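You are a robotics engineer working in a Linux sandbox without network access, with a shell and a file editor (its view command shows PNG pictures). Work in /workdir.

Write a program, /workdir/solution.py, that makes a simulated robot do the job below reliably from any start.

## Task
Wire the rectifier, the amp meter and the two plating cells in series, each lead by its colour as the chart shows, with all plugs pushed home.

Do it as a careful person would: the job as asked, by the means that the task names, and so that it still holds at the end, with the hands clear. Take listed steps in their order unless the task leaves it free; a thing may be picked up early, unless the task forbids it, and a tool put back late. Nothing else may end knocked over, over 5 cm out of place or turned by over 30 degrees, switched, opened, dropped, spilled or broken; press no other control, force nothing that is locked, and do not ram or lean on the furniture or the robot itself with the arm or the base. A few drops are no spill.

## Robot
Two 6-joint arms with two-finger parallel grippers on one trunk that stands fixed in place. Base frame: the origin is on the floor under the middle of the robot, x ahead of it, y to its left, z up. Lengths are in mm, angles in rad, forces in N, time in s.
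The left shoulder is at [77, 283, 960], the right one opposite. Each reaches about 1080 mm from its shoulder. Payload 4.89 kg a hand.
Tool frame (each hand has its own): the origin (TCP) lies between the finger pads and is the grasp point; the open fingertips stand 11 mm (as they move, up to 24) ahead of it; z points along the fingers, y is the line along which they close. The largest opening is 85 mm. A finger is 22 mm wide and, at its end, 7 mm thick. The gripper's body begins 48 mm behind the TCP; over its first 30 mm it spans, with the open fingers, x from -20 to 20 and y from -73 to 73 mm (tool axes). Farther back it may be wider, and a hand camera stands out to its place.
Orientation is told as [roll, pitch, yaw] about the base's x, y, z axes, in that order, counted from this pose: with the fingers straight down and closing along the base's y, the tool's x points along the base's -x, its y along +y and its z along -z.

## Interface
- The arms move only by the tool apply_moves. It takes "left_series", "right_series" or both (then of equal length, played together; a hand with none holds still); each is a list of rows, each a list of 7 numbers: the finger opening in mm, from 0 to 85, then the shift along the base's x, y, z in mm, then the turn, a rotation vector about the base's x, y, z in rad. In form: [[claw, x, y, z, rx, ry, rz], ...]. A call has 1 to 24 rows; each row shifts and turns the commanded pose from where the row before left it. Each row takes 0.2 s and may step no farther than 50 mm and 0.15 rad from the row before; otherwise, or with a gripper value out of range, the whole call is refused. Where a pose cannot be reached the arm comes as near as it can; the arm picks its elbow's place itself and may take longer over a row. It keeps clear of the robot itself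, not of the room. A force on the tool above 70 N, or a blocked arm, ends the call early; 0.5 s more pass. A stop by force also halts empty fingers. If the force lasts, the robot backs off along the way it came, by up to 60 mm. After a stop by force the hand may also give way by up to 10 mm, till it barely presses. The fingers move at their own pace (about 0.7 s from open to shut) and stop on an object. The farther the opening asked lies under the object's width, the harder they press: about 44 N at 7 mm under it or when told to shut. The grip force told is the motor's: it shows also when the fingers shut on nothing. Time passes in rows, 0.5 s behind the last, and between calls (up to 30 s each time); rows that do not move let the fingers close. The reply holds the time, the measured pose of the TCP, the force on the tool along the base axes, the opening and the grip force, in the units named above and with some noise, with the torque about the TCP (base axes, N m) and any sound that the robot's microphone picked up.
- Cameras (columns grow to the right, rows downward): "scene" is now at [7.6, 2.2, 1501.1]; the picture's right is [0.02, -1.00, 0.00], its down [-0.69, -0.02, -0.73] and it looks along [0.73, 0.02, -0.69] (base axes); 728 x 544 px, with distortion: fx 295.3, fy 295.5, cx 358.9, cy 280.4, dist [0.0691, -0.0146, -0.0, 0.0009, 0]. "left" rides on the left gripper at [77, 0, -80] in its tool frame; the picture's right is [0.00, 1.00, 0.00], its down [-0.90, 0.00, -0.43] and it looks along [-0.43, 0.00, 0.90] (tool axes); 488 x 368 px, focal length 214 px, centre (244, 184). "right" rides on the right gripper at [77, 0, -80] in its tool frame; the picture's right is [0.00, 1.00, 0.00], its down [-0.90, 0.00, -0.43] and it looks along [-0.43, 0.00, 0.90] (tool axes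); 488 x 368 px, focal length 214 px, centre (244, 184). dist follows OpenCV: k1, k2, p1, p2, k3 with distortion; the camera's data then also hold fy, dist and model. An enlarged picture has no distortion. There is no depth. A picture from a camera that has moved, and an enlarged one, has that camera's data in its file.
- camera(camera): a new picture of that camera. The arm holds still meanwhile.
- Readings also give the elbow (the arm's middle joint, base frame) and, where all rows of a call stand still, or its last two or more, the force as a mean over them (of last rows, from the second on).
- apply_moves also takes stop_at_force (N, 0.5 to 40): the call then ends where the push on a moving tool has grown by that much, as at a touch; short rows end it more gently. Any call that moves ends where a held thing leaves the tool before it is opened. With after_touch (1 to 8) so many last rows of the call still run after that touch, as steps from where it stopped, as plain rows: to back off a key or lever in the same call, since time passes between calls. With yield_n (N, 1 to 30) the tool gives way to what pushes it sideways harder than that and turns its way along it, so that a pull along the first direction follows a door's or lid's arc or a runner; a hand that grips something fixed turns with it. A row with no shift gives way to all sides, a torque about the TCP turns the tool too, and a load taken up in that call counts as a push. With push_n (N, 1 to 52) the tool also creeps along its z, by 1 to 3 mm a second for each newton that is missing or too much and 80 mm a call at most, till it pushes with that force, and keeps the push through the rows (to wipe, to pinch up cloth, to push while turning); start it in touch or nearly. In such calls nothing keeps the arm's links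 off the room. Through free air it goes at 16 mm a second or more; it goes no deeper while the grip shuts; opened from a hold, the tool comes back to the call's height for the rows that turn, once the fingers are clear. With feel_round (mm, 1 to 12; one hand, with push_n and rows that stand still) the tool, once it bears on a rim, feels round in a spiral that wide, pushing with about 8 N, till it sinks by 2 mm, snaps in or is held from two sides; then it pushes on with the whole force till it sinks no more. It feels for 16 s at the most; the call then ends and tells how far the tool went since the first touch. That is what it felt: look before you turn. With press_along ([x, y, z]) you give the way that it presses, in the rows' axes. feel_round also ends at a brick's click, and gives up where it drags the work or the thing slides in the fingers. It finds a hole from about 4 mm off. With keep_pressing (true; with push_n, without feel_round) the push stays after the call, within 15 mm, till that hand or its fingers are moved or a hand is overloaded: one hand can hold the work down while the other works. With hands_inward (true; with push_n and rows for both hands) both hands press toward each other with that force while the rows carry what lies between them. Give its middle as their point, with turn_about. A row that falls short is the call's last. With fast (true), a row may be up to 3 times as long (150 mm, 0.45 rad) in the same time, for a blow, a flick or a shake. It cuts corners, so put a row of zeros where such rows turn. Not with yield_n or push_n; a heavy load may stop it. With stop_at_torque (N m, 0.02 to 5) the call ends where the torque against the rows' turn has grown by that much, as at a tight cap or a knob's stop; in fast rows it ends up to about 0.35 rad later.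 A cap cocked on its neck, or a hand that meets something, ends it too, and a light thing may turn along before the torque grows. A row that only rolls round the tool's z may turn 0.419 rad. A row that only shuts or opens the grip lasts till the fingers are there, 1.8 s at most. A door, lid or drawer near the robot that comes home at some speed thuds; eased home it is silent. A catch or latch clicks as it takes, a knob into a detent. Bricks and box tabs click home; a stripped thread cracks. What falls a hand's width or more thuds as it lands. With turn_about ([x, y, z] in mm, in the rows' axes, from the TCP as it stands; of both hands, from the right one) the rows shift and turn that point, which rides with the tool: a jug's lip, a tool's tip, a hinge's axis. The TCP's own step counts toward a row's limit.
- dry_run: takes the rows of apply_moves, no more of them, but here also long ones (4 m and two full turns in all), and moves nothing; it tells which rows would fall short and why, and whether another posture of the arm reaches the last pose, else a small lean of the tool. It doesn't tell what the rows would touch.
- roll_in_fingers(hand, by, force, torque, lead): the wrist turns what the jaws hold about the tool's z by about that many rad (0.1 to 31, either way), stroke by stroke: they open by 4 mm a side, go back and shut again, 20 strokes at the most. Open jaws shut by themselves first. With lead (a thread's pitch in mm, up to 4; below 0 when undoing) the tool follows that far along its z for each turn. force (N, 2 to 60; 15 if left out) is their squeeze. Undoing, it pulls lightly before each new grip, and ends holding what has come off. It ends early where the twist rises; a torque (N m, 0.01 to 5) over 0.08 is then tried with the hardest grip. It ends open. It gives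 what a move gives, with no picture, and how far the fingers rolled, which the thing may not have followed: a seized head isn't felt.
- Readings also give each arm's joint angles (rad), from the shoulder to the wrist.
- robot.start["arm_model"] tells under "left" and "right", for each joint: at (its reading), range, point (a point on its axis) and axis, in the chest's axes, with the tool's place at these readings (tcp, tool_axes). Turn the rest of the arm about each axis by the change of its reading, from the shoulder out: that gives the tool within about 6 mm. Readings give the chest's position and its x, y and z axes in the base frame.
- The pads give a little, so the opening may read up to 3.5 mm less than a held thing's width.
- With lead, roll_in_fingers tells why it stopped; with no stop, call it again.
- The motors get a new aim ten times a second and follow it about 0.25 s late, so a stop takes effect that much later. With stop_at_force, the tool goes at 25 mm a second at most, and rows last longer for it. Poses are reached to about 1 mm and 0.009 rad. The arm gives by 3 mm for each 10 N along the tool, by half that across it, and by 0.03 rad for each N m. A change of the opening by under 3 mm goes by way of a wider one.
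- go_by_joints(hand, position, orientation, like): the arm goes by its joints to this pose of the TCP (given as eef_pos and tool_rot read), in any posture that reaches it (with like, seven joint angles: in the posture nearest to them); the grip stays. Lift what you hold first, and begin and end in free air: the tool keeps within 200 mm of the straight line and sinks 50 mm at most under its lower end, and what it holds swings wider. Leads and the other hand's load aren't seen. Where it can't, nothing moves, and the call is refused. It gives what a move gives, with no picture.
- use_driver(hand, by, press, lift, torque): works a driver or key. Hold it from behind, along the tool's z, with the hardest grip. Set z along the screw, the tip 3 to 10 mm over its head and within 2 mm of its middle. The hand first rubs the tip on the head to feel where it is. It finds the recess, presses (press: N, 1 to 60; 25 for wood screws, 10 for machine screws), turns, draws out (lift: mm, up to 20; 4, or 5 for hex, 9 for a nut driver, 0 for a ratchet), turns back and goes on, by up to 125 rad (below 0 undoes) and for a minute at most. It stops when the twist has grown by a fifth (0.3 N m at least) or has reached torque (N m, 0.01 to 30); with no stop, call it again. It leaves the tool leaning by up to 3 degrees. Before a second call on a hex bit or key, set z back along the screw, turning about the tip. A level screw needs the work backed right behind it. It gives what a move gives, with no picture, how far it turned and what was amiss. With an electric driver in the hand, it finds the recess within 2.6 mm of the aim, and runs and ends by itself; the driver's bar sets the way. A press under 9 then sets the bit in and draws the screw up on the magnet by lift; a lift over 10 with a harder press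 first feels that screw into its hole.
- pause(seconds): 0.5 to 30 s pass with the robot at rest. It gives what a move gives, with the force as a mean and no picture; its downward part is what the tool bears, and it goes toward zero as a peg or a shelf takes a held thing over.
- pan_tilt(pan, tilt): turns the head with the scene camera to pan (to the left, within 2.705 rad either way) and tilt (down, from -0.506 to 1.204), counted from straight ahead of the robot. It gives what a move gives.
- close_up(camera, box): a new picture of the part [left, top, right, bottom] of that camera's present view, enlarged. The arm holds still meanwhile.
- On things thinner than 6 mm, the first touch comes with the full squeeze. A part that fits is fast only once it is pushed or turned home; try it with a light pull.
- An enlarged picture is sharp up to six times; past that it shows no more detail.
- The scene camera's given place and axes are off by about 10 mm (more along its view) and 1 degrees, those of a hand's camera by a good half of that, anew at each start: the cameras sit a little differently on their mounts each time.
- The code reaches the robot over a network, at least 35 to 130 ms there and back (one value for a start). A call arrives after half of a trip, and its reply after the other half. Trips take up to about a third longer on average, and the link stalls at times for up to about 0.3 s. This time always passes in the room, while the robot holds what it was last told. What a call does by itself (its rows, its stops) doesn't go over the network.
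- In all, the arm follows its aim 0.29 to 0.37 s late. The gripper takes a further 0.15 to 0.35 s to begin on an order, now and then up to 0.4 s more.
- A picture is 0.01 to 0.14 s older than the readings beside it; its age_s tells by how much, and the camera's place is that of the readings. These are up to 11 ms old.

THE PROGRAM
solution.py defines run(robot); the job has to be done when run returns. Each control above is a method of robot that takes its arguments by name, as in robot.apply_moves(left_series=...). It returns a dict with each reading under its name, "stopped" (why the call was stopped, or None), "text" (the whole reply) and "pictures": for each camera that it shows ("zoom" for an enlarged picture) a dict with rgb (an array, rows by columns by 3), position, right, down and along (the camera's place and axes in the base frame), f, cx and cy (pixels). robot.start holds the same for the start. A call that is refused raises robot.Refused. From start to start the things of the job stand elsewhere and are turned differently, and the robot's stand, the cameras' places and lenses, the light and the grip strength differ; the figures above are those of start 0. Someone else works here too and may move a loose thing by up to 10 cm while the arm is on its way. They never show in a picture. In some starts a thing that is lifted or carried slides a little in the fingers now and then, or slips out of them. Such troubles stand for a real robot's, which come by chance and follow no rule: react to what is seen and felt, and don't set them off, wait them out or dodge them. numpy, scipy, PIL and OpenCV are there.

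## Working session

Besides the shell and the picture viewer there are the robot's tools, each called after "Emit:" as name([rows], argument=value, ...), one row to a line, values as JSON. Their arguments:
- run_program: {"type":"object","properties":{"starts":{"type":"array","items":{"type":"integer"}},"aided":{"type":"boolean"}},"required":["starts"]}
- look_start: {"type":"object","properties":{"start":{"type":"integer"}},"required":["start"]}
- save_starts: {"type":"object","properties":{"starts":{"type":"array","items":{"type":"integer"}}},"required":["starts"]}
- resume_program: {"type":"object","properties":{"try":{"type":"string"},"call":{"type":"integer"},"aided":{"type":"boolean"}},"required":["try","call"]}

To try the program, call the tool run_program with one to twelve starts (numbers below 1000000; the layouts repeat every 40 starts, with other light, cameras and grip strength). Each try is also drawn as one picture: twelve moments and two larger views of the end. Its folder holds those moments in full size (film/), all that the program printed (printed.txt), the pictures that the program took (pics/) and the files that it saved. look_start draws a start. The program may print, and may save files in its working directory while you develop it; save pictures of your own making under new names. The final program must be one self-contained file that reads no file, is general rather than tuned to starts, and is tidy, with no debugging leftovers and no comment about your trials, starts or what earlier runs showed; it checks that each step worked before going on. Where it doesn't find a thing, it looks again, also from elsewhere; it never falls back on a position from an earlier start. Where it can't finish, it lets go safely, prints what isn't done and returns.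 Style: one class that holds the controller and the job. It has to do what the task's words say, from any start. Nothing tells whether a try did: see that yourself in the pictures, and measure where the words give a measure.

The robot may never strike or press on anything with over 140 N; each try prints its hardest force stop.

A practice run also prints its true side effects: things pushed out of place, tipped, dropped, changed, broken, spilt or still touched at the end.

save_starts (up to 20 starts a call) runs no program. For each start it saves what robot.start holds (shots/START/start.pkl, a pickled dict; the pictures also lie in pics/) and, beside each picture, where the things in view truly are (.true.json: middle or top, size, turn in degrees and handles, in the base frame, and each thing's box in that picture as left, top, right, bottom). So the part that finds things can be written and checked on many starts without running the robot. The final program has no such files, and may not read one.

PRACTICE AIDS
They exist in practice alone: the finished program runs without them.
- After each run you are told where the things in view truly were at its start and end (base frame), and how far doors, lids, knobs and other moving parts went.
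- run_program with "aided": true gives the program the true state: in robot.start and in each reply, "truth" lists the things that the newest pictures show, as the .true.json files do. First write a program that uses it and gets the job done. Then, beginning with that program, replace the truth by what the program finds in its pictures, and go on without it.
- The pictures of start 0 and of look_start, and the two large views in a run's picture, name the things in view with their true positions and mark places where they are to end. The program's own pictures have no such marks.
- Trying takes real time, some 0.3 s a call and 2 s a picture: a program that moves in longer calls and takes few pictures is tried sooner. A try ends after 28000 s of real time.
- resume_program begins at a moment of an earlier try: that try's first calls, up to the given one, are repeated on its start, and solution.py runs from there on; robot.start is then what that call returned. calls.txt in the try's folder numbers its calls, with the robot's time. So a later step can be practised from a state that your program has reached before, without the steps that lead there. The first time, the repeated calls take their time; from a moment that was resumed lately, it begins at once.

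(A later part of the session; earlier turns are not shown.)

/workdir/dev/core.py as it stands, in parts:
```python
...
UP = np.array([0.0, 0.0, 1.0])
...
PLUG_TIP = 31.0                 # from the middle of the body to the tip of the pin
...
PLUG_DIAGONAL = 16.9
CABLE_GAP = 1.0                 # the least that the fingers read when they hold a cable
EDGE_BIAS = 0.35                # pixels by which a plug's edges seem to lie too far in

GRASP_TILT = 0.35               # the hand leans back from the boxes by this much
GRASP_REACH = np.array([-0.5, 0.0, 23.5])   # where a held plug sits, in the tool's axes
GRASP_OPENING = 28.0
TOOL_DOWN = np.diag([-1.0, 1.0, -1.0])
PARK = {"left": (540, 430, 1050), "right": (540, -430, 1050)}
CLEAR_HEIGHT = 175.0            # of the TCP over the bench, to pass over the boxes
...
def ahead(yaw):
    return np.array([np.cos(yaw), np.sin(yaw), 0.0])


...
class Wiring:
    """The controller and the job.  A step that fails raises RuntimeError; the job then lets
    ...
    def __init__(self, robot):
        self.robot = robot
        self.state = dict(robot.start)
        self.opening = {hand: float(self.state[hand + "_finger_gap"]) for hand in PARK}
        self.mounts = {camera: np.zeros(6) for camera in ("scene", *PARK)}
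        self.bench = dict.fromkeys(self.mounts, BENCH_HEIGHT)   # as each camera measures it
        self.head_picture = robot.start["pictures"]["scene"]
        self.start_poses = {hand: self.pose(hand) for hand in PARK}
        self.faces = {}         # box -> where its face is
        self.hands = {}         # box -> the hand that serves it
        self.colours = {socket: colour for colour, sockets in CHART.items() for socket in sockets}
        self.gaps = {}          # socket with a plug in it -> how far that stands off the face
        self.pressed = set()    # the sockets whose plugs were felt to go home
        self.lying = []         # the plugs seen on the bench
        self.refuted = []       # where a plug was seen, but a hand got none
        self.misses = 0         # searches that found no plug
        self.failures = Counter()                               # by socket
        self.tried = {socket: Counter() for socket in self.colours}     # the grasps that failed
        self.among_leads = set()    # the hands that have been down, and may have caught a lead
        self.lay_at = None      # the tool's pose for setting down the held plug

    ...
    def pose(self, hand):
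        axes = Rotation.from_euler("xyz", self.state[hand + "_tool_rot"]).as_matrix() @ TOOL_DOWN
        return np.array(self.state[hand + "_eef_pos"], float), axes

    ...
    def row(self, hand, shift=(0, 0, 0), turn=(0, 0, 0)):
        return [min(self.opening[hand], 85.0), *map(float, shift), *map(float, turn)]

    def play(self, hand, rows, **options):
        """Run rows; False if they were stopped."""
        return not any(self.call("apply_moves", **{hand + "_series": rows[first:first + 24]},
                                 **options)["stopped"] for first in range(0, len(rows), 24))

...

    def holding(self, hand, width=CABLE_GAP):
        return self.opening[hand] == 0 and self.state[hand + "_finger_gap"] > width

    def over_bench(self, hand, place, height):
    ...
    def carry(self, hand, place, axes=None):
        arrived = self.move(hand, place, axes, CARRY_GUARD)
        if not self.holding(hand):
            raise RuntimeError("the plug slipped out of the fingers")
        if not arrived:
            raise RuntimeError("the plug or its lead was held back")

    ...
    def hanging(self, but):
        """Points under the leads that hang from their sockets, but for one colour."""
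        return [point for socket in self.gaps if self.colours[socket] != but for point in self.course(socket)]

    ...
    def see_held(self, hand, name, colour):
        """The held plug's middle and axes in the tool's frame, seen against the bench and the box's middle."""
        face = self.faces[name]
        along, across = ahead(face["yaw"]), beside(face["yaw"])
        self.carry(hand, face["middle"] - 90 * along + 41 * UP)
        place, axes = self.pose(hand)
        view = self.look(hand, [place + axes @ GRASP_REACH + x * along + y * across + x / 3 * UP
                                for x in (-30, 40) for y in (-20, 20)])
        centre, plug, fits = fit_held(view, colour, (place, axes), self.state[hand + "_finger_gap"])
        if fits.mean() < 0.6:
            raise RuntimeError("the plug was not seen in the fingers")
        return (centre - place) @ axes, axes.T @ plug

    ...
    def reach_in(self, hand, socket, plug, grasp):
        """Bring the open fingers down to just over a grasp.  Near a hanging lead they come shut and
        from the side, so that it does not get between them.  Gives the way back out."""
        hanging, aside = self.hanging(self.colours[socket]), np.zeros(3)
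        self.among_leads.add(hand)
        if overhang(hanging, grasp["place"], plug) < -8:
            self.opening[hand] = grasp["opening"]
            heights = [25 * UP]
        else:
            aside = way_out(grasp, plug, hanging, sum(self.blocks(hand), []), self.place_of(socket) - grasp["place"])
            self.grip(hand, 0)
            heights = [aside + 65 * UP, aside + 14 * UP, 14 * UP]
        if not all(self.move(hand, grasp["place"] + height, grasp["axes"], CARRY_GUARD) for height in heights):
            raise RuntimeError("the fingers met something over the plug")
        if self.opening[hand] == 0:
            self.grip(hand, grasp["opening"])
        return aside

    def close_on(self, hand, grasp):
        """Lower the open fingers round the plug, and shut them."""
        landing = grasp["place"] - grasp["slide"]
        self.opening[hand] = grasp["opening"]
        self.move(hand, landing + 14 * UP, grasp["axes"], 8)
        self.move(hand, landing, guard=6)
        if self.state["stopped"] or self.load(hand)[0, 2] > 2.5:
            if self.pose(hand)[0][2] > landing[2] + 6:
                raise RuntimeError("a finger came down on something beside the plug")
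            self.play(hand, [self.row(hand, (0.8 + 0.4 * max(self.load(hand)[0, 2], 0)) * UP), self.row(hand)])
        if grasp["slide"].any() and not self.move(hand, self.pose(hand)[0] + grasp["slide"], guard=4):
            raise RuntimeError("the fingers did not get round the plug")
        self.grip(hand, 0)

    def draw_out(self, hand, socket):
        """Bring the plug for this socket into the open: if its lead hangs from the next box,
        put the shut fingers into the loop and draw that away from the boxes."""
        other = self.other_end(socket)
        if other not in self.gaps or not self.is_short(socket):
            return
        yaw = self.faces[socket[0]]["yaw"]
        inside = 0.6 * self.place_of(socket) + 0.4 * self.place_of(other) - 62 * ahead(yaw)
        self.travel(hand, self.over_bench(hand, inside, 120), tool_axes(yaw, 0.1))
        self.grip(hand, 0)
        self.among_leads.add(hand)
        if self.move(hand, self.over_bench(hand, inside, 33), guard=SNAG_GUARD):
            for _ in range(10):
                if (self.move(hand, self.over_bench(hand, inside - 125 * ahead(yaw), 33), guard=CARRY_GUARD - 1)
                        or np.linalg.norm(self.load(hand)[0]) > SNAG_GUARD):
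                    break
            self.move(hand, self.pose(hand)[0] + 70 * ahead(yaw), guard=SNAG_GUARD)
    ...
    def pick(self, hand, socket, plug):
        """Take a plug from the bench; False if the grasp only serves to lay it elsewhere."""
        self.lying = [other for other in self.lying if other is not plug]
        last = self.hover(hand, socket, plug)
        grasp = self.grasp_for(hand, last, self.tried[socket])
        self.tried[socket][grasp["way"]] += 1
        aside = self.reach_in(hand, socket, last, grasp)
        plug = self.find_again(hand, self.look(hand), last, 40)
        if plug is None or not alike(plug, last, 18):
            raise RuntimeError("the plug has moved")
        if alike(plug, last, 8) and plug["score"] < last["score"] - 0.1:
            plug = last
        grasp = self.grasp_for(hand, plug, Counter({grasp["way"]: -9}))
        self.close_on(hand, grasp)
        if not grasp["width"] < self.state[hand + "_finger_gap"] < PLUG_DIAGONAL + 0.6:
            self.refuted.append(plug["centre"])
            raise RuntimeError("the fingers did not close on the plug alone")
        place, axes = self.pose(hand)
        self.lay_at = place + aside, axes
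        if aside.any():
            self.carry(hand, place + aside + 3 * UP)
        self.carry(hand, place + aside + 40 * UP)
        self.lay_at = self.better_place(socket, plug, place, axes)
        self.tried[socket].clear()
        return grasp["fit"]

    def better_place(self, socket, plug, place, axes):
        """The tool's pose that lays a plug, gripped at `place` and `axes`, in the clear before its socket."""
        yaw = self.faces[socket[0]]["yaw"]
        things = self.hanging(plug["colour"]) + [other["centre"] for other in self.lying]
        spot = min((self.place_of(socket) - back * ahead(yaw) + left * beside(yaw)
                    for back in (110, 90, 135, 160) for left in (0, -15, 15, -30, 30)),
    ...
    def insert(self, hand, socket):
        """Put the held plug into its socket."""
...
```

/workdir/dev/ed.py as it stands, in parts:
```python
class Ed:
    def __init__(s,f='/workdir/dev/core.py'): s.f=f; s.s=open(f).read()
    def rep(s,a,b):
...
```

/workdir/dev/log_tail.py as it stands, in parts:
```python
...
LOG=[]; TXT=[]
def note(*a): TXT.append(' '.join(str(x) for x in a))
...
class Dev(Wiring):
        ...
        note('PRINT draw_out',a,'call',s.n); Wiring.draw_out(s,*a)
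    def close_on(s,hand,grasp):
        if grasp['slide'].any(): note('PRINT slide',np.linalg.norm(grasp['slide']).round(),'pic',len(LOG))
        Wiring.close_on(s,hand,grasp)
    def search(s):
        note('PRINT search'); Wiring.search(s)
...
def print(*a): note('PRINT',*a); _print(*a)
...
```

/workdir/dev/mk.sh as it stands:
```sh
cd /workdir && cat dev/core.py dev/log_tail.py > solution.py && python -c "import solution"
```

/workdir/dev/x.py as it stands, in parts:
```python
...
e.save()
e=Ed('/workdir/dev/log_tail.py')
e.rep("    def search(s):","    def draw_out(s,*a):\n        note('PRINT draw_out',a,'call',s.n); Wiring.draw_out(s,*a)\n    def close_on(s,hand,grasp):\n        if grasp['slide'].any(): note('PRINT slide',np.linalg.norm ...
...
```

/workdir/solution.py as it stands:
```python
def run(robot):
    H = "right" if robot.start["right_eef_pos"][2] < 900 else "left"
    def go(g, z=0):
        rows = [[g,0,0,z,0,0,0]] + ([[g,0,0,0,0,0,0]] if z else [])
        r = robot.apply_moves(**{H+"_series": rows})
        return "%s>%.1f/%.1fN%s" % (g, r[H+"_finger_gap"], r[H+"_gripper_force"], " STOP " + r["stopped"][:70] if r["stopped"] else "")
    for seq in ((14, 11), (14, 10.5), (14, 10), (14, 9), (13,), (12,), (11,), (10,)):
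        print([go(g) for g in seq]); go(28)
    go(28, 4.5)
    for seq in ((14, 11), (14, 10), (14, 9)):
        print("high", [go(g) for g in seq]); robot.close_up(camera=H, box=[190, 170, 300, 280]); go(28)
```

Emit:
resume_program(try="030_start1029", call=417)

```text
start 1029: the program ran to its end; ended at 774 s after 33 calls; force stops 0; side effects: none; picture: runs/038_start1029/film.png
truly, at the start (base frame, mm): red lead middle [512.0, 379.0, 743.0]; red plug middle [609.0, 405.0, 746.0], turned -103.0 degrees; red plug middle [589.0, 312.0, 746.0], turned -105.0 degrees; yellow lead middle [520.0, 66.0, 743.0]; yellow plug middle [594.0, 136.0, 746.0], turned -75.0 degrees; yellow plug middle [619.0, 43.0, 746.0], turned -75.0 degrees; blue lead middle [571.0, -37.0, 743.0]; blue plug middle [665.0, 1.0, 746.0], turned -95.0 degrees; blue plug middle [656.0, -93.0, 746.0], turned -95.0 degrees; black lead middle [463.0, 53.0, 743.0]; black plug middle [606.0, 354.0, 746.0], turned -94.0 degrees; black plug middle [606.0, -251.0, 746.0], turned -91.0 degrees; rectifier middle [765.0, 312.0, 799.0], turned -83.0 degrees; nickel cell middle [759.0, -167.0, 801.0], turned -86.0 degrees; copper cell middle [785.0, -13.0, 801.0], turned -90.0 degrees; amp meter middle [781.0, 151.0, 794.0], turned -90.0 degrees
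truly, at the end (base frame, mm): red lead middle [630.0, 220.0, 764.0]; red plug middle [707.0, 273.0, 785.0], turned -83.0 degrees; red plug middle [723.0, 182.0, 785.0], turned -90.0 degrees; yellow lead middle [635.0, 69.0, 774.0]; yellow plug middle [723.0, 118.0, 785.0], turned -90.0 degrees; yellow plug middle [723.0, 19.0, 785.0], turned -90.0 degrees; blue lead middle [623.0, -87.0, 772.0]; blue plug middle [723.0, -45.0, 785.0], turned -90.0 degrees; blue plug middle [697.0, -140.0, 785.0], turned -86.0 degrees; black lead middle [495.0, 42.0, 746.0]; black plug middle [608.0, 193.0, 746.0], turned -140.0 degrees; black plug middle [701.0, -204.0, 785.0], turned -86.0 degrees; amp meter middle [785.0, 150.0, 794.0], turned -90.0 degrees; rectifier middle [765.0, 312.0, 799.0], turned -83.0 degrees; copper cell middle [785.0, -13.0, 801.0], turned -90.0 degrees; nickel cell middle [761.0, -167.0, 801.0], turned -86.0 degrees
['14>15.3/4.6N', '11>14.2/11.0N']
['14>15.3/4.8N', '10.5>14.0/15.2N']
['14>15.4/4.8N', '10>13.7/13.9N']
['14>15.0/5.1N', '9>13.5/17.5N']
['13>14.7/6.0N']
['12>14.3/8.6N']
['11>13.8/10.5N']
['10>12.7/11.9N']
high ['14>14.5/1.6N', '11>11.4/5.2N']
high ['14>13.9/0.6N', '10>12.3/6.4N']
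high ['14>13.6/0.2N', '9>11.9/11.0N']
```

Emit:
resume_program(try="030_start1033", call=44)

```text
start 1033: the program ran to its end; ended at 113 s after 33 calls; force stops 0; side effects: none; picture: runs/039_start1033/film.png
truly, at the start (base frame, mm): red lead middle [608.0, 148.0, 743.0]; red plug middle [672.0, 226.0, 746.0], turned -68.0 degrees; red plug middle [708.0, 138.0, 746.0], turned -68.0 degrees; yellow lead middle [541.0, 27.0, 744.0]; yellow plug middle [644.0, 20.0, 746.0], turned -123.0 degrees; yellow plug middle [591.0, -60.0, 746.0], turned -123.0 degrees; blue lead middle [554.0, -247.0, 744.0]; blue plug middle [610.0, -163.0, 746.0], turned -60.0 degrees; blue plug middle [655.0, -246.0, 746.0], turned -61.0 degrees; black lead middle [529.0, -26.0, 743.0]; black plug middle [642.0, 289.0, 746.0], turned -83.0 degrees; black plug middle [711.0, -306.0, 746.0], turned -83.0 degrees; rectifier middle [816.0, 218.0, 799.0], turned -94.0 degrees; copper cell middle [835.0, -113.0, 801.0], turned -90.0 degrees; nickel cell middle [826.0, -278.0, 801.0], turned -90.0 degrees
truly, at the end (base frame, mm): red lead middle [608.0, 148.0, 743.0]; red plug middle [672.0, 226.0, 746.0], turned -68.0 degrees; red plug middle [708.0, 138.0, 746.0], turned -68.0 degrees; yellow lead middle [541.0, 27.0, 744.0]; yellow plug middle [644.0, 20.0, 746.0], turned -122.0 degrees; yellow plug middle [591.0, -60.0, 746.0], turned -123.0 degrees; blue lead middle [554.0, -247.0, 744.0]; blue plug middle [610.0, -163.0, 746.0], turned -60.0 degrees; blue plug middle [655.0, -246.0, 746.0], turned -61.0 degrees; black lead middle [529.0, -26.0, 743.0]; black plug middle [642.0, 289.0, 746.0], turned -83.0 degrees; black plug middle [711.0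, -306.0, 746.0], turned -83.0 degrees; amp meter middle [835.0, 45.0, 794.0], turned -90.0 degrees; copper cell middle [835.0, -113.0, 801.0], turned -90.0 degrees; rectifier middle [816.0, 218.0, 799.0], turned -94.0 degrees; nickel cell middle [826.0, -278.0, 801.0], turned -90.0 degrees
['14>14.2/0.0N', '11>12.1/1.3N']
['14>14.1/0.0N', '10.5>12.0/3.5N']
['14>13.3/0.0N', '10>12.0/5.7N']
['14>13.6/0.0N', '9>11.9/9.5N']
['13>13.7/0.1N']
['12>12.3/0.1N']
['11>12.0/1.6N']
['10>11.8/5.7N']
high ['14>13.6/0.0N', '11>11.9/3.4N']
high ['14>13.5/0.1N', '10>12.2/6.5N']
high ['14>13.8/0.1N', '9>11.9/9.1N']
```

```bash
cd /workdir && python3 - <<'EOF'
p='dev/core.py'
s=open(p).read()
def rep(old,new):
    global s
    assert s.count(old)==1,(s.count(old),old)
    s=s.replace(old,new)
rep('''CABLE_GAP = 1.0                 # the least that the fingers read when they hold a cable
''','''CABLE_GAP = 1.0                 # the least that the fingers read when they hold a cable
CROWDED_GAP = (12.5, 15.1)      # what they read when they pinch a plug and, beside it, a soft cable
''')
rep('''GRASP_OPENING = 28.0
''','''GRASP_OPENING = 28.0
PINCH_OPENINGS = (16.9, 13.1, 9.3, 0.0)
''')
rep('''    def holding(self, hand, width=CABLE_GAP):
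        return self.opening[hand] == 0 and self.state[hand + "_finger_gap"] > width
''','''    def gap(self, hand):
        return self.state[hand + "_finger_gap"]

    def holding(self, hand, width=CABLE_GAP):
        return self.opening[hand] in PINCH_OPENINGS and self.gap(hand) > self.opening[hand] + width
''')
rep('''self.opening = {hand: float(self.state[hand + "_finger_gap"]) for hand in PARK}''','''self.opening = {hand: float(self.gap(hand)) for hand in PARK}''')
rep('''(place, axes), self.state[hand + "_finger_gap"])''','''(place, axes), self.gap(hand))''')
rep('''    def close_on(self, hand, grasp):
        """Lower the open fingers round the plug, and shut them."""
''','''    def land(self, hand, grasp):
        """Lower the open fingers round the plug."""
''')
rep('''            raise RuntimeError("the fingers did not get round the plug")
        self.grip(hand, 0)

    def draw_out''','''            raise RuntimeError("the fingers did not get round the plug")

    def pinch(self, hand):
        """Close the fingers, step by step, till they hold the plug lightly.  A lead caught beside it would make it
        shoot out of a hard squeeze, so then they take it again higher up; True if they had to."""
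        opening = self.opening[hand]
        for higher in (False, True):
            if higher:
                self.grip(hand, opening)
                self.play(hand, [self.row(hand, 4.5 * UP), self.row(hand)])
            for step in PINCH_OPENINGS:
                self.grip(hand, step)
                if self.holding(hand, 2):
                    break
            if not CROWDED_GAP[0] < self.gap(hand) < CROWDED_GAP[1]:
                return higher
        raise RuntimeError("another lead lies between the fingers")

    def draw_out''')
rep('''        self.close_on(hand, grasp)
        if not grasp["width"] < self.state[hand + "_finger_gap"] < PLUG_DIAGONAL + 0.6:
            self.refuted.append(plug["centre"])
            raise RuntimeError("the fingers did not close on the plug alone")
        place, axes = self.pose(hand)
        self.lay_at = place + aside, axes
        if aside.any():
            self.carry(hand, place + aside + 3 * UP)
        self.carry(hand, place + aside + 40 * UP)
        self.lay_at = self.better_place(socket, plug, place, axes)
        self.tried[socket].clear()
        return grasp["fit"]

    def better_place(self, socket, plug, place, axes):
        """The tool's pose that lays a plug, gripped at `place` and `axes`, in the clear before its socket."""
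        yaw = self.faces[socket[0]]["yaw"]
        things = self.hanging(plug["colour"]) + [other["centre"] for other in self.lying]
''','''        self.land(hand, grasp)
        crowded = self.pinch(hand)
        if not grasp["width"] < self.gap(hand) < PLUG_DIAGONAL + 0.6:
            self.refuted.append(plug["centre"])
            raise RuntimeError("the fingers did not close on the plug alone")
        place, axes = self.pose(hand)
        if aside.any():
            self.carry(hand, place + aside + 3 * UP)
        self.carry(hand, place + aside + 14 * UP)
        self.grip(hand, 0)      # the hard squeeze comes only off the bench, where nothing can wedge against it
        if not self.holding(hand, grasp["width"]):
            raise RuntimeError("the plug slipped out of the fingers")
        self.lay_at = place + aside, axes
        self.carry(hand, place + aside + 40 * UP)
        self.lay_at = self.better_place(socket, plug, place, axes, self.lying + [plug] * crowded)
        self.tried[socket].clear()
        return grasp["fit"] and not crowded

    def better_place(self, socket, plug, place, axes, shunned):
        """The tool's pose that lays a plug, gripped at `place` and `axes`, before its socket, clear of the
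        hanging leads and of where the `shunned` plugs lie."""
        yaw = self.faces[socket[0]]["yaw"]
        things = self.hanging(plug["colour"]) + [other["centre"] for other in shunned]
''')
rep('''        if self.opening[hand] == 0:
            self.grip(hand, self.state[hand + "_finger_gap"] + 10)
''','''        if self.opening[hand] in PINCH_OPENINGS:
            self.grip(hand, self.gap(hand) + 10)
''')
rep('''        self.grip(hand, 0)
        if not self.holding(hand, 8):
            raise RuntimeError("the fingers did not close on the plug")
        tip = (plug["centre"] + PLUG_TIP * ahead(face["yaw"]) - place) @ axes
''','''        self.pinch(hand)
        self.grip(hand, 0)
        if not self.holding(hand, 8):
            raise RuntimeError("the fingers did not close on the plug")
        tip = (plug["centre"] + PLUG_TIP * ahead(face["yaw"]) - self.pose(hand)[0]) @ axes
''')
open(p,'w').write(s)
p='dev/log_tail.py'
s=open(p).read()
rep('''    def close_on(s,hand,grasp):
        if grasp['slide'].any(): note('PRINT slide',np.linalg.norm(grasp['slide']).round(),'pic',len(LOG))
        Wiring.close_on(s,hand,grasp)
''','''    def land(s,hand,grasp):
        if grasp['slide'].any(): note('PRINT slide',np.linalg.norm(grasp['slide']).round(),'pic',len(LOG))
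        Wiring.land(s,hand,grasp)
    def grip(s,hand,o):
        Wiring.grip(s,hand,o)
        if sys._getframe(1).f_code.co_name in('pinch','pick'): note('  grip',sys._getframe(1).f_code.co_name,o,s.gap(hand),s.state[hand+'_gripper_force'],'call',s.n)
    def pinch(s,hand):
        r=Wiring.pinch(s,hand)
        if r: note('PRINT crowded pic',len(LOG),'call',s.n)
        return r
''')
open(p,'w').write(s)
EOF
grep -n "finger_gap\|opening\[hand\] ==" dev/core.py; awk 'length>120{print FILENAME": "FNR}' dev/core.py; cat dev/chk.py
python3 - <<'EOF'
import sys,json,pickle
sys.path.insert(0,'/workdir/dev')
EOF
```

```text
804:        return self.state[hand + "_finger_gap"]
1123:        if self.opening[hand] == 0:
import sys,re,glob
# summary of traces
for run in sys.argv[1:]:
    L=open(run+'/trace.txt').read().split('\n'); offs=[]; got=False; n=0; mx=0; miss=0; held=0
    for l in L:
        if l.startswith('serve'): n+=1
        if l.startswith('  held'): got=False; held+=1
        m=re.match(r'    d +(\S+) off +(\S+) +(\S+) push +(\S+)',l)
        if m:
            d,y,z,p=map(float,m.groups()); mx=max(mx,p)
            if d>8 and not got: got=True; offs.append(f'{y:.1f},{z:.1f}')
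    print(run.split('/')[-1],'serves',n,'held',held,'maxpush',mx,'offs',' '.join(offs))
    for l in L:
        if l.startswith(('PRINT','  UNDER','  REACH','  STOP')) and 'All plugs' not in l or ('heard' in l and 'snap' not in l): print('     ',l[:170])
```

```bash
cd /workdir && cat > dev/probe2.py <<'EOF'

def run(robot):
    H = "right" if robot.start["right_eef_pos"][2] < 900 else "left"
    robot.start['pictures']={'scene':None}
    w=Wiring(robot); w.opening[H]=28.0
    g=w.grip
    def grip(h,o):
        g(h,o); print('  grip',o,w.gap(h),w.state[h+'_gripper_force'],w.state[h+'_contact_force'],w.state['stopped'])
    w.grip=grip
    print('crowded',w.pinch(H))
    place,axes=w.pose(H); w.carry(H,place+14*UP); w.grip(H,0); robot.close_up(camera=H, box=[170, 150, 320, 280])
    w.carry(H,place+60*UP); print(w.gap(H)); r=robot.camera(camera=H)
EOF
cat dev/core.py dev/probe2.py > solution.py
```

```text
(no output)
```

Emit:
resume_program(try="030_start1033", call=300)

```text
start 1033: the program ran to its end; ended at 541 s after 9 calls; force stops 1, the hardest at 70 N; side effects: cells black lead is still touched; picture: runs/040_start1033/film.png
truly, at the start (base frame, mm): red lead middle [608.0, 148.0, 743.0]; red plug middle [672.0, 226.0, 746.0], turned -68.0 degrees; red plug middle [708.0, 138.0, 746.0], turned -68.0 degrees; yellow lead middle [541.0, 27.0, 744.0]; yellow plug middle [644.0, 20.0, 746.0], turned -123.0 degrees; yellow plug middle [591.0, -60.0, 746.0], turned -123.0 degrees; blue lead middle [554.0, -247.0, 744.0]; blue plug middle [610.0, -163.0, 746.0], turned -60.0 degrees; blue plug middle [655.0, -246.0, 746.0], turned -61.0 degrees; black lead middle [529.0, -26.0, 743.0]; black plug middle [642.0, 289.0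, 746.0], turned -83.0 degrees; black plug middle [711.0, -306.0, 746.0], turned -83.0 degrees; rectifier middle [816.0, 218.0, 799.0], turned -94.0 degrees; copper cell middle [835.0, -113.0, 801.0], turned -90.0 degrees; nickel cell middle [826.0, -278.0, 801.0], turned -90.0 degrees
truly, at the end (base frame, mm): red lead middle [676.0, 130.0, 772.0]; red plug middle [752.0, 191.0, 785.0], turned -94.0 degrees; red plug middle [773.0, 77.0, 785.0], turned -90.0 degrees; yellow lead middle [685.0, -34.0, 773.0]; yellow plug middle [773.0, 13.0, 785.0], turned -90.0 degrees; yellow plug middle [773.0, -81.0, 785.0], turned -90.0 degrees; blue lead middle [635.0, -241.0, 770.0]; blue plug middle [638.0, -149.0, 748.0], turned -44.0 degrees; blue plug middle [766.0, -244.0, 785.0], turned -90.0 degrees; black lead middle [603.0, -61.0, 755.0]; black plug middle [643.0, 288.0, 746.0], turned -60.0 degrees; copper cell middle [835.0, -113.0, 801.0], turned -90.0 degrees; nickel cell middle [827.0, -277.0, 801.0], turned -91.0 degrees; amp meter middle [835.0, 45.0, 794.0], turned -90.0 degrees; rectifier middle [816.0, 218.0, 799.0], turned -94.0 degrees; carbon pad middle [790.0, 645.0, 744.0], turned -90.0 degrees
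  grip 16.9 17.6 0.3 [-0.9, -0.7, -0.9] None
  grip 13.1 14.5 3.3 [-0.5, 0.0, 0.3] None
  grip 9.3 12.5 9.8 [-0.7, 0.5, -0.5] None
crowded False
  grip 0 2.3 24.1 [-0.4, 0.5, 0.5] stopped in row 1 (right hand): the force on the tool passed its limit at 70 N (the readings are from after the stop); the commanded pose is now the measured one
2.3
```

Emit:
resume_program(try="030_start1029", call=417)

```text
start 1029: the program ran to its end; ended at 750 s after 13 calls; force stops 0; side effects: cells black lead a is still touched; picture: runs/041_start1029/film.png
truly, at the start (base frame, mm): red lead middle [512.0, 379.0, 743.0]; red plug middle [609.0, 405.0, 746.0], turned -103.0 degrees; red plug middle [589.0, 312.0, 746.0], turned -105.0 degrees; yellow lead middle [520.0, 66.0, 743.0]; yellow plug middle [594.0, 136.0, 746.0], turned -75.0 degrees; yellow plug middle [619.0, 43.0, 746.0], turned -75.0 degrees; blue lead middle [571.0, -37.0, 743.0]; blue plug middle [665.0, 1.0, 746.0], turned -95.0 degrees; blue plug middle [656.0, -93.0, 746.0], turned -95.0 degrees; black lead middle [463.0, 53.0, 743.0]; black plug middle [606.0, 354.0, 746.0], turned -94.0 degrees; black plug middle [606.0, -251.0, 746.0], turned -91.0 degrees; rectifier middle [765.0, 312.0, 799.0], turned -83.0 degrees; nickel cell middle [759.0, -167.0, 801.0], turned -86.0 degrees; copper cell middle [785.0, -13.0, 801.0], turned -90.0 degrees; amp meter middle [781.0, 151.0, 794.0], turned -90.0 degrees
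truly, at the end (base frame, mm): red lead middle [628.0, 215.0, 792.0]; red plug middle [707.0, 273.0, 785.0], turned -83.0 degrees; red plug middle [723.0, 182.0, 785.0], turned -90.0 degrees; yellow lead middle [635.0, 69.0, 774.0]; yellow plug middle [723.0, 118.0, 785.0], turned -90.0 degrees; yellow plug middle [723.0, 19.0, 785.0], turned -90.0 degrees; blue lead middle [623.0, -87.0, 772.0]; blue plug middle [723.0, -45.0, 785.0], turned -90.0 degrees; blue plug middle [697.0, -140.0, 785.0], turned -86.0 degrees; black lead middle [497.0, 41.0, 754.0]; black plug middle [607.0, 190.0, 806.0], turned -141.0 degrees; black plug middle [701.0, -204.0, 785.0], turned -86.0 degrees; amp meter middle [785.0, 150.0, 794.0], turned -90.0 degrees; rectifier middle [765.0, 312.0, 799.0], turned -83.0 degrees; copper cell middle [785.0, -13.0, 801.0], turned -90.0 degrees; nickel cell middle [761.0, -167.0, 801.0], turned -86.0 degrees
  grip 16.9 16.9 0.1 [0.1, -0.3, 0.0] None
  grip 13.1 15.0 6.7 [-0.7, 0.1, -0.1] None
  grip 9.3 13.7 16.0 [0.3, -0.4, 0.0] None
  grip 28.0 27.7 0.1 [-0.3, 0.3, -0.5] None
  grip 16.9 16.8 0.0 [-0.1, 0.4, -0.4] None
  grip 13.1 13.0 0.1 [0.7, -0.3, -0.6] None
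  grip 9.3 12.0 11.1 [0.4, -0.1, 0.3] None
crowded True
  grip 0 12.0 39.5 [-0.8, 0.0, -0.2] None
12.0
```

```bash
cd /workdir && python3 - <<'EOF'
p='dev/core.py'
s=open(p).read()
def rep(old,new):
    global s
    assert s.count(old)==1,(s.count(old),old)
    s=s.replace(old,new)
rep('CROWDED_GAP = (12.5, 15.1) ','CROWDED_GAP = (12.5, 16.1) ')
rep('PINCH_OPENINGS = (16.9, 13.1, 9.3, 0.0)\n','GRIP_STEPS = (18.0, 13.0, 9.3, 6.2, 3.1, 0.0)   # the openings by which the fingers close on a plug\n')
s=s.replace('PINCH_OPENINGS','GRIP_STEPS')
a=s.index('    def pinch(self, hand):'); b=s.index('    def draw_out')
s=s[:a]+'''    def tighten(self, hand, enough=np.inf):
        """Close the fingers step by step till they press with `enough`.  False if they feel a lead beside
        the plug: squeezed hard together with it, the plug would shoot out and give the hand a blow."""
        for step in GRIP_STEPS:
            if step < self.opening[hand] - 3:
                self.grip(hand, step)
                force = self.state[hand + "_gripper_force"]
                if force > 1.2 and CROWDED_GAP[0] < self.gap(hand) < CROWDED_GAP[1]:
                    return False
                if force > enough:
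                    break
        return True

    def pinch(self, hand):
        """Take light hold of the plug between the fingers; True if that had to be higher up, over another lead."""
        opening = self.opening[hand]
        if self.tighten(hand, 4):
            return False
        self.grip(hand, opening)
        self.play(hand, [self.row(hand, 4.5 * UP), self.row(hand)])
        if self.tighten(hand, 4):
            return True
        raise RuntimeError("another lead lies between the fingers")

    def squeeze(self, hand, width):
        if not (self.tighten(hand) and self.holding(hand, width)):
            raise RuntimeError("the fingers got no firm hold of the plug")

'''+s[b:]
rep('''        self.grip(hand, 0)      # the hard squeeze comes only off the bench, where nothing can wedge against it
        if not self.holding(hand, grasp["width"]):
            raise RuntimeError("the plug slipped out of the fingers")
''','''        self.squeeze(hand, grasp["width"])      # off the bench, so that nothing can wedge against it
''')
rep('''        self.pinch(hand)
        self.grip(hand, 0)
        if not self.holding(hand, 8):
            raise RuntimeError("the fingers did not close on the plug")
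''','''        self.pinch(hand)
        self.squeeze(hand, 8)
''')
open(p,'w').write(s)
p='dev/log_tail.py'
s=open(p).read()
rep("in('pinch','pick'): note('  grip',sys._getframe(1).f_code.co_name,","=='tighten': note('  grip',sys._getframe(2).f_code.co_name,")
open(p,'w').write(s)
p='dev/probe2.py'
s=open(p).read()
rep("w.grip(H,0);","w.squeeze(H,10);")
open(p,'w').write(s)
EOF
awk 'length>120{print FILENAME": "FNR}' dev/core.py; cat dev/core.py dev/probe2.py > solution.py
```

```text
(no output)
```

Emit:
resume_program(try="030_start1033", call=300)

```text
start 1033: the program crashed; ended at 537 s after 6 calls; force stops 0; side effects: cells blue lead a is still touched; cells black lead is still touched; picture: runs/042_start1033/film.png
truly, at the start (base frame, mm): red lead middle [608.0, 148.0, 743.0]; red plug middle [672.0, 226.0, 746.0], turned -68.0 degrees; red plug middle [708.0, 138.0, 746.0], turned -68.0 degrees; yellow lead middle [541.0, 27.0, 744.0]; yellow plug middle [644.0, 20.0, 746.0], turned -123.0 degrees; yellow plug middle [591.0, -60.0, 746.0], turned -123.0 degrees; blue lead middle [554.0, -247.0, 744.0]; blue plug middle [610.0, -163.0, 746.0], turned -60.0 degrees; blue plug middle [655.0, -246.0, 746.0], turned -61.0 degrees; black lead middle [529.0, -26.0, 743.0]; black plug middle [642.0, 289.0, 746.0], turned -83.0 degrees; black plug middle [711.0, -306.0, 746.0], turned -83.0 degrees; rectifier middle [816.0, 218.0, 799.0], turned -94.0 degrees; copper cell middle [835.0, -113.0, 801.0], turned -90.0 degrees; nickel cell middle [826.0, -278.0, 801.0], turned -90.0 degrees
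truly, at the end (base frame, mm): red lead middle [676.0, 130.0, 772.0]; red plug middle [752.0, 191.0, 785.0], turned -94.0 degrees; red plug middle [773.0, 77.0, 785.0], turned -90.0 degrees; yellow lead middle [688.0, -34.0, 764.0]; yellow plug middle [773.0, 13.0, 785.0], turned -90.0 degrees; yellow plug middle [773.0, -81.0, 785.0], turned -90.0 degrees; blue lead middle [636.0, -249.0, 761.0]; blue plug middle [627.0, -155.0, 746.0], turned -33.0 degrees; black lead middle [605.0, -61.0, 744.0]; black plug middle [643.0, 288.0, 746.0], turned -60.0 degrees; copper cell middle [835.0, -113.0, 801.0], turned -90.0 degrees; nickel cell middle [827.0, -277.0, 801.0], turned -91.0 degrees; amp meter middle [835.0, 45.0, 794.0], turned -90.0 degrees; rectifier middle [816.0, 218.0, 799.0], turned -94.0 degrees; carbon pad middle [790.0, 645.0, 744.0], turned -90.0 degrees
  grip 18.0 18.4 0.1 [-0.9, -0.7, -0.9] None
  grip 13.0 14.5 3.3 [-0.5, 0.0, 0.3] None
  grip 28.0 28.5 0.0 [-0.7, 0.5, -0.6] None
  grip 18.0 18.3 0.0 [0.8, 0.5, -0.5] None
  grip 13.0 14.3 2.3 [0.2, 0.3, -0.1] None
Traceback (most recent call last):
  File "solution.py", line 1469, in run
    print('crowded',w.pinch(H))
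                    ~~~~~~~^^^
  File "solution.py", line 1162, in pinch
    raise RuntimeError("another lead lies between the fingers")
RuntimeError: another lead lies between the fingers
```

Emit:
resume_program(try="030_start1029", call=417)

```text
start 1029: the program ran to its end; ended at 746 s after 15 calls; force stops 0; side effects: cells black lead a is still touched; cells red lead is still touched; picture: runs/043_start1029/film.png
truly, at the start (base frame, mm): red lead middle [512.0, 379.0, 743.0]; red plug middle [609.0, 405.0, 746.0], turned -103.0 degrees; red plug middle [589.0, 312.0, 746.0], turned -105.0 degrees; yellow lead middle [520.0, 66.0, 743.0]; yellow plug middle [594.0, 136.0, 746.0], turned -75.0 degrees; yellow plug middle [619.0, 43.0, 746.0], turned -75.0 degrees; blue lead middle [571.0, -37.0, 743.0]; blue plug middle [665.0, 1.0, 746.0], turned -95.0 degrees; blue plug middle [656.0, -93.0, 746.0], turned -95.0 degrees; black lead middle [463.0, 53.0, 743.0]; black plug middle [606.0, 354.0, 746.0], turned -94.0 degrees; black plug middle [606.0, -251.0, 746.0], turned -91.0 degrees; rectifier middle [765.0, 312.0, 799.0], turned -83.0 degrees; nickel cell middle [759.0, -167.0, 801.0], turned -86.0 degrees; copper cell middle [785.0, -13.0, 801.0], turned -90.0 degrees; amp meter middle [781.0, 151.0, 794.0], turned -90.0 degrees
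truly, at the end (base frame, mm): red lead middle [628.0, 216.0, 792.0]; red plug middle [707.0, 273.0, 785.0], turned -83.0 degrees; red plug middle [723.0, 182.0, 785.0], turned -90.0 degrees; yellow lead middle [635.0, 69.0, 774.0]; yellow plug middle [723.0, 118.0, 785.0], turned -90.0 degrees; yellow plug middle [723.0, 19.0, 785.0], turned -90.0 degrees; blue lead middle [623.0, -87.0, 772.0]; blue plug middle [723.0, -45.0, 785.0], turned -90.0 degrees; blue plug middle [697.0, -140.0, 785.0], turned -86.0 degrees; black lead middle [497.0, 41.0, 754.0]; black plug middle [607.0, 191.0, 805.0], turned -141.0 degrees; black plug middle [701.0, -204.0, 785.0], turned -86.0 degrees; amp meter middle [785.0, 150.0, 794.0], turned -90.0 degrees; rectifier middle [765.0, 312.0, 799.0], turned -83.0 degrees; copper cell middle [785.0, -13.0, 801.0], turned -90.0 degrees; nickel cell middle [761.0, -167.0, 801.0], turned -86.0 degrees
  grip 18.0 18.1 0.0 [0.1, -0.3, 0.0] None
  grip 13.0 15.0 6.8 [-0.7, 0.1, -0.1] None
  grip 28.0 28.9 0.0 [-0.4, 0.4, -0.4] None
  grip 18.0 17.7 0.1 [0.3, 0.3, 0.7] None
  grip 13.0 12.7 0.5 [-0.1, 0.2, 0.2] None
  grip 9.3 11.9 10.5 [-0.7, 0.5, 0.5] None
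crowded True
  grip 6.2 11.9 22.1 [-0.5, -0.5, 0.7] None
  grip 3.1 11.9 39.9 [0.5, -0.5, -0.1] None
  grip 0.0 11.9 39.7 [-0.4, -0.5, -0.7] None
11.9
```

```bash
cd /workdir && python3 - <<'EOF'
p='dev/core.py'
s=open(p).read()
def rep(old,new):
    global s
    assert s.count(old)==1,(s.count(old),old)
    s=s.replace(old,new)
rep('''        self.grip(hand, opening)
        self.play(hand, [self.row(hand, 4.5 * UP), self.row(hand)])
        if self.tighten(hand, 4):
            return True
''','''        for higher in (4.5, 2.0):
            self.grip(hand, opening)
            self.play(hand, [self.row(hand, higher * UP), self.row(hand)])
            if self.tighten(hand, 4):
                return True
''')
open(p,'w').write(s)
p='dev/probe2.py'
s=open(p).read()
rep("w.gap(h),","w.gap(h),w.pose(h)[0],")
open(p,'w').write(s)
EOF
cat dev/core.py dev/probe2.py > solution.py
```

```text
(no output)
```

Emit:
resume_program(try="030_start1033", call=300)

```text
start 1033: the program ran to its end; ended at 552 s after 18 calls; force stops 0; side effects: cells blue lead a is still touched; picture: runs/044_start1033/film.png
truly, at the start (base frame, mm): red lead middle [608.0, 148.0, 743.0]; red plug middle [672.0, 226.0, 746.0], turned -68.0 degrees; red plug middle [708.0, 138.0, 746.0], turned -68.0 degrees; yellow lead middle [541.0, 27.0, 744.0]; yellow plug middle [644.0, 20.0, 746.0], turned -123.0 degrees; yellow plug middle [591.0, -60.0, 746.0], turned -123.0 degrees; blue lead middle [554.0, -247.0, 744.0]; blue plug middle [610.0, -163.0, 746.0], turned -60.0 degrees; blue plug middle [655.0, -246.0, 746.0], turned -61.0 degrees; black lead middle [529.0, -26.0, 743.0]; black plug middle [642.0, 289.0, 746.0], turned -83.0 degrees; black plug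 middle [711.0, -306.0, 746.0], turned -83.0 degrees; rectifier middle [816.0, 218.0, 799.0], turned -94.0 degrees; copper cell middle [835.0, -113.0, 801.0], turned -90.0 degrees; nickel cell middle [826.0, -278.0, 801.0], turned -90.0 degrees
truly, at the end (base frame, mm): red lead middle [676.0, 130.0, 772.0]; red plug middle [752.0, 191.0, 785.0], turned -94.0 degrees; red plug middle [773.0, 77.0, 785.0], turned -90.0 degrees; yellow lead middle [685.0, -35.0, 772.0]; yellow plug middle [773.0, 13.0, 785.0], turned -90.0 degrees; yellow plug middle [773.0, -81.0, 785.0], turned -90.0 degrees; blue lead middle [635.0, -249.0, 786.0]; blue plug middle [626.0, -155.0, 805.0], turned -34.0 degrees; blue plug middle [766.0, -244.0, 785.0], turned -90.0 degrees; black lead middle [603.0, -61.0, 759.0]; black plug middle [643.0, 288.0, 746.0], turned -60.0 degrees; copper cell middle [835.0, -113.0, 801.0], turned -90.0 degrees; nickel cell middle [827.0, -277.0, 801.0], turned -91.0 degrees; amp meter middle [835.0, 45.0, 794.0], turned -90.0 degrees; rectifier middle [816.0, 218.0, 799.0], turned -94.0 degrees; carbon pad middle [790.0, 645.0, 744.0], turned -90.0 degrees
  grip 18.0 18.4 [ 617.8 -166.   767.6] 0.1 [-0.9, -0.7, -0.9] None
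  grip 13.0 14.5 [ 617.8 -166.   767.6] 3.3 [-0.5, 0.0, 0.3] None
  grip 28.0 28.5 [ 617.8 -166.   767.6] 0.0 [-0.7, 0.5, -0.6] None
  grip 18.0 18.3 [ 618.  -166.   772.3] 0.0 [0.8, 0.5, -0.5] None
  grip 13.0 14.3 [ 618.1 -166.   772.2] 2.3 [0.2, 0.3, -0.1] None
  grip 28.0 28.4 [ 618.1 -166.   772.3] 0.0 [0.3, -0.5, 0.4] None
  grip 18.0 18.2 [ 619.1 -166.2  773.9] 0.0 [-0.1, -0.1, -0.3] None
  grip 13.0 13.0 [ 619.1 -166.1  773.6] 0.1 [0.3, -0.4, -0.4] None
  grip 9.3 11.9 [ 619.1 -166.1  773.7] 8.0 [0.6, 0.2, -0.2] None
crowded True
  grip 6.2 11.9 [ 618.1 -166.3  788.5] 18.2 [-0.2, 0.5, -0.4] None
  grip 3.1 11.9 [ 618.1 -166.3  788.4] 32.6 [-0.1, 1.0, 0.0] None
  grip 0.0 11.9 [ 618.1 -166.3  788.4] 32.6 [-0.8, 0.0, -0.2] None
11.9
```

```bash
cd /workdir && cp dev/core.py dev/core_v7.py && sh dev/mk.sh && grep -n "^WORST\|^FAULT" solution.py
```

```text
1535:WORST=False
1536:FAULT=False
```

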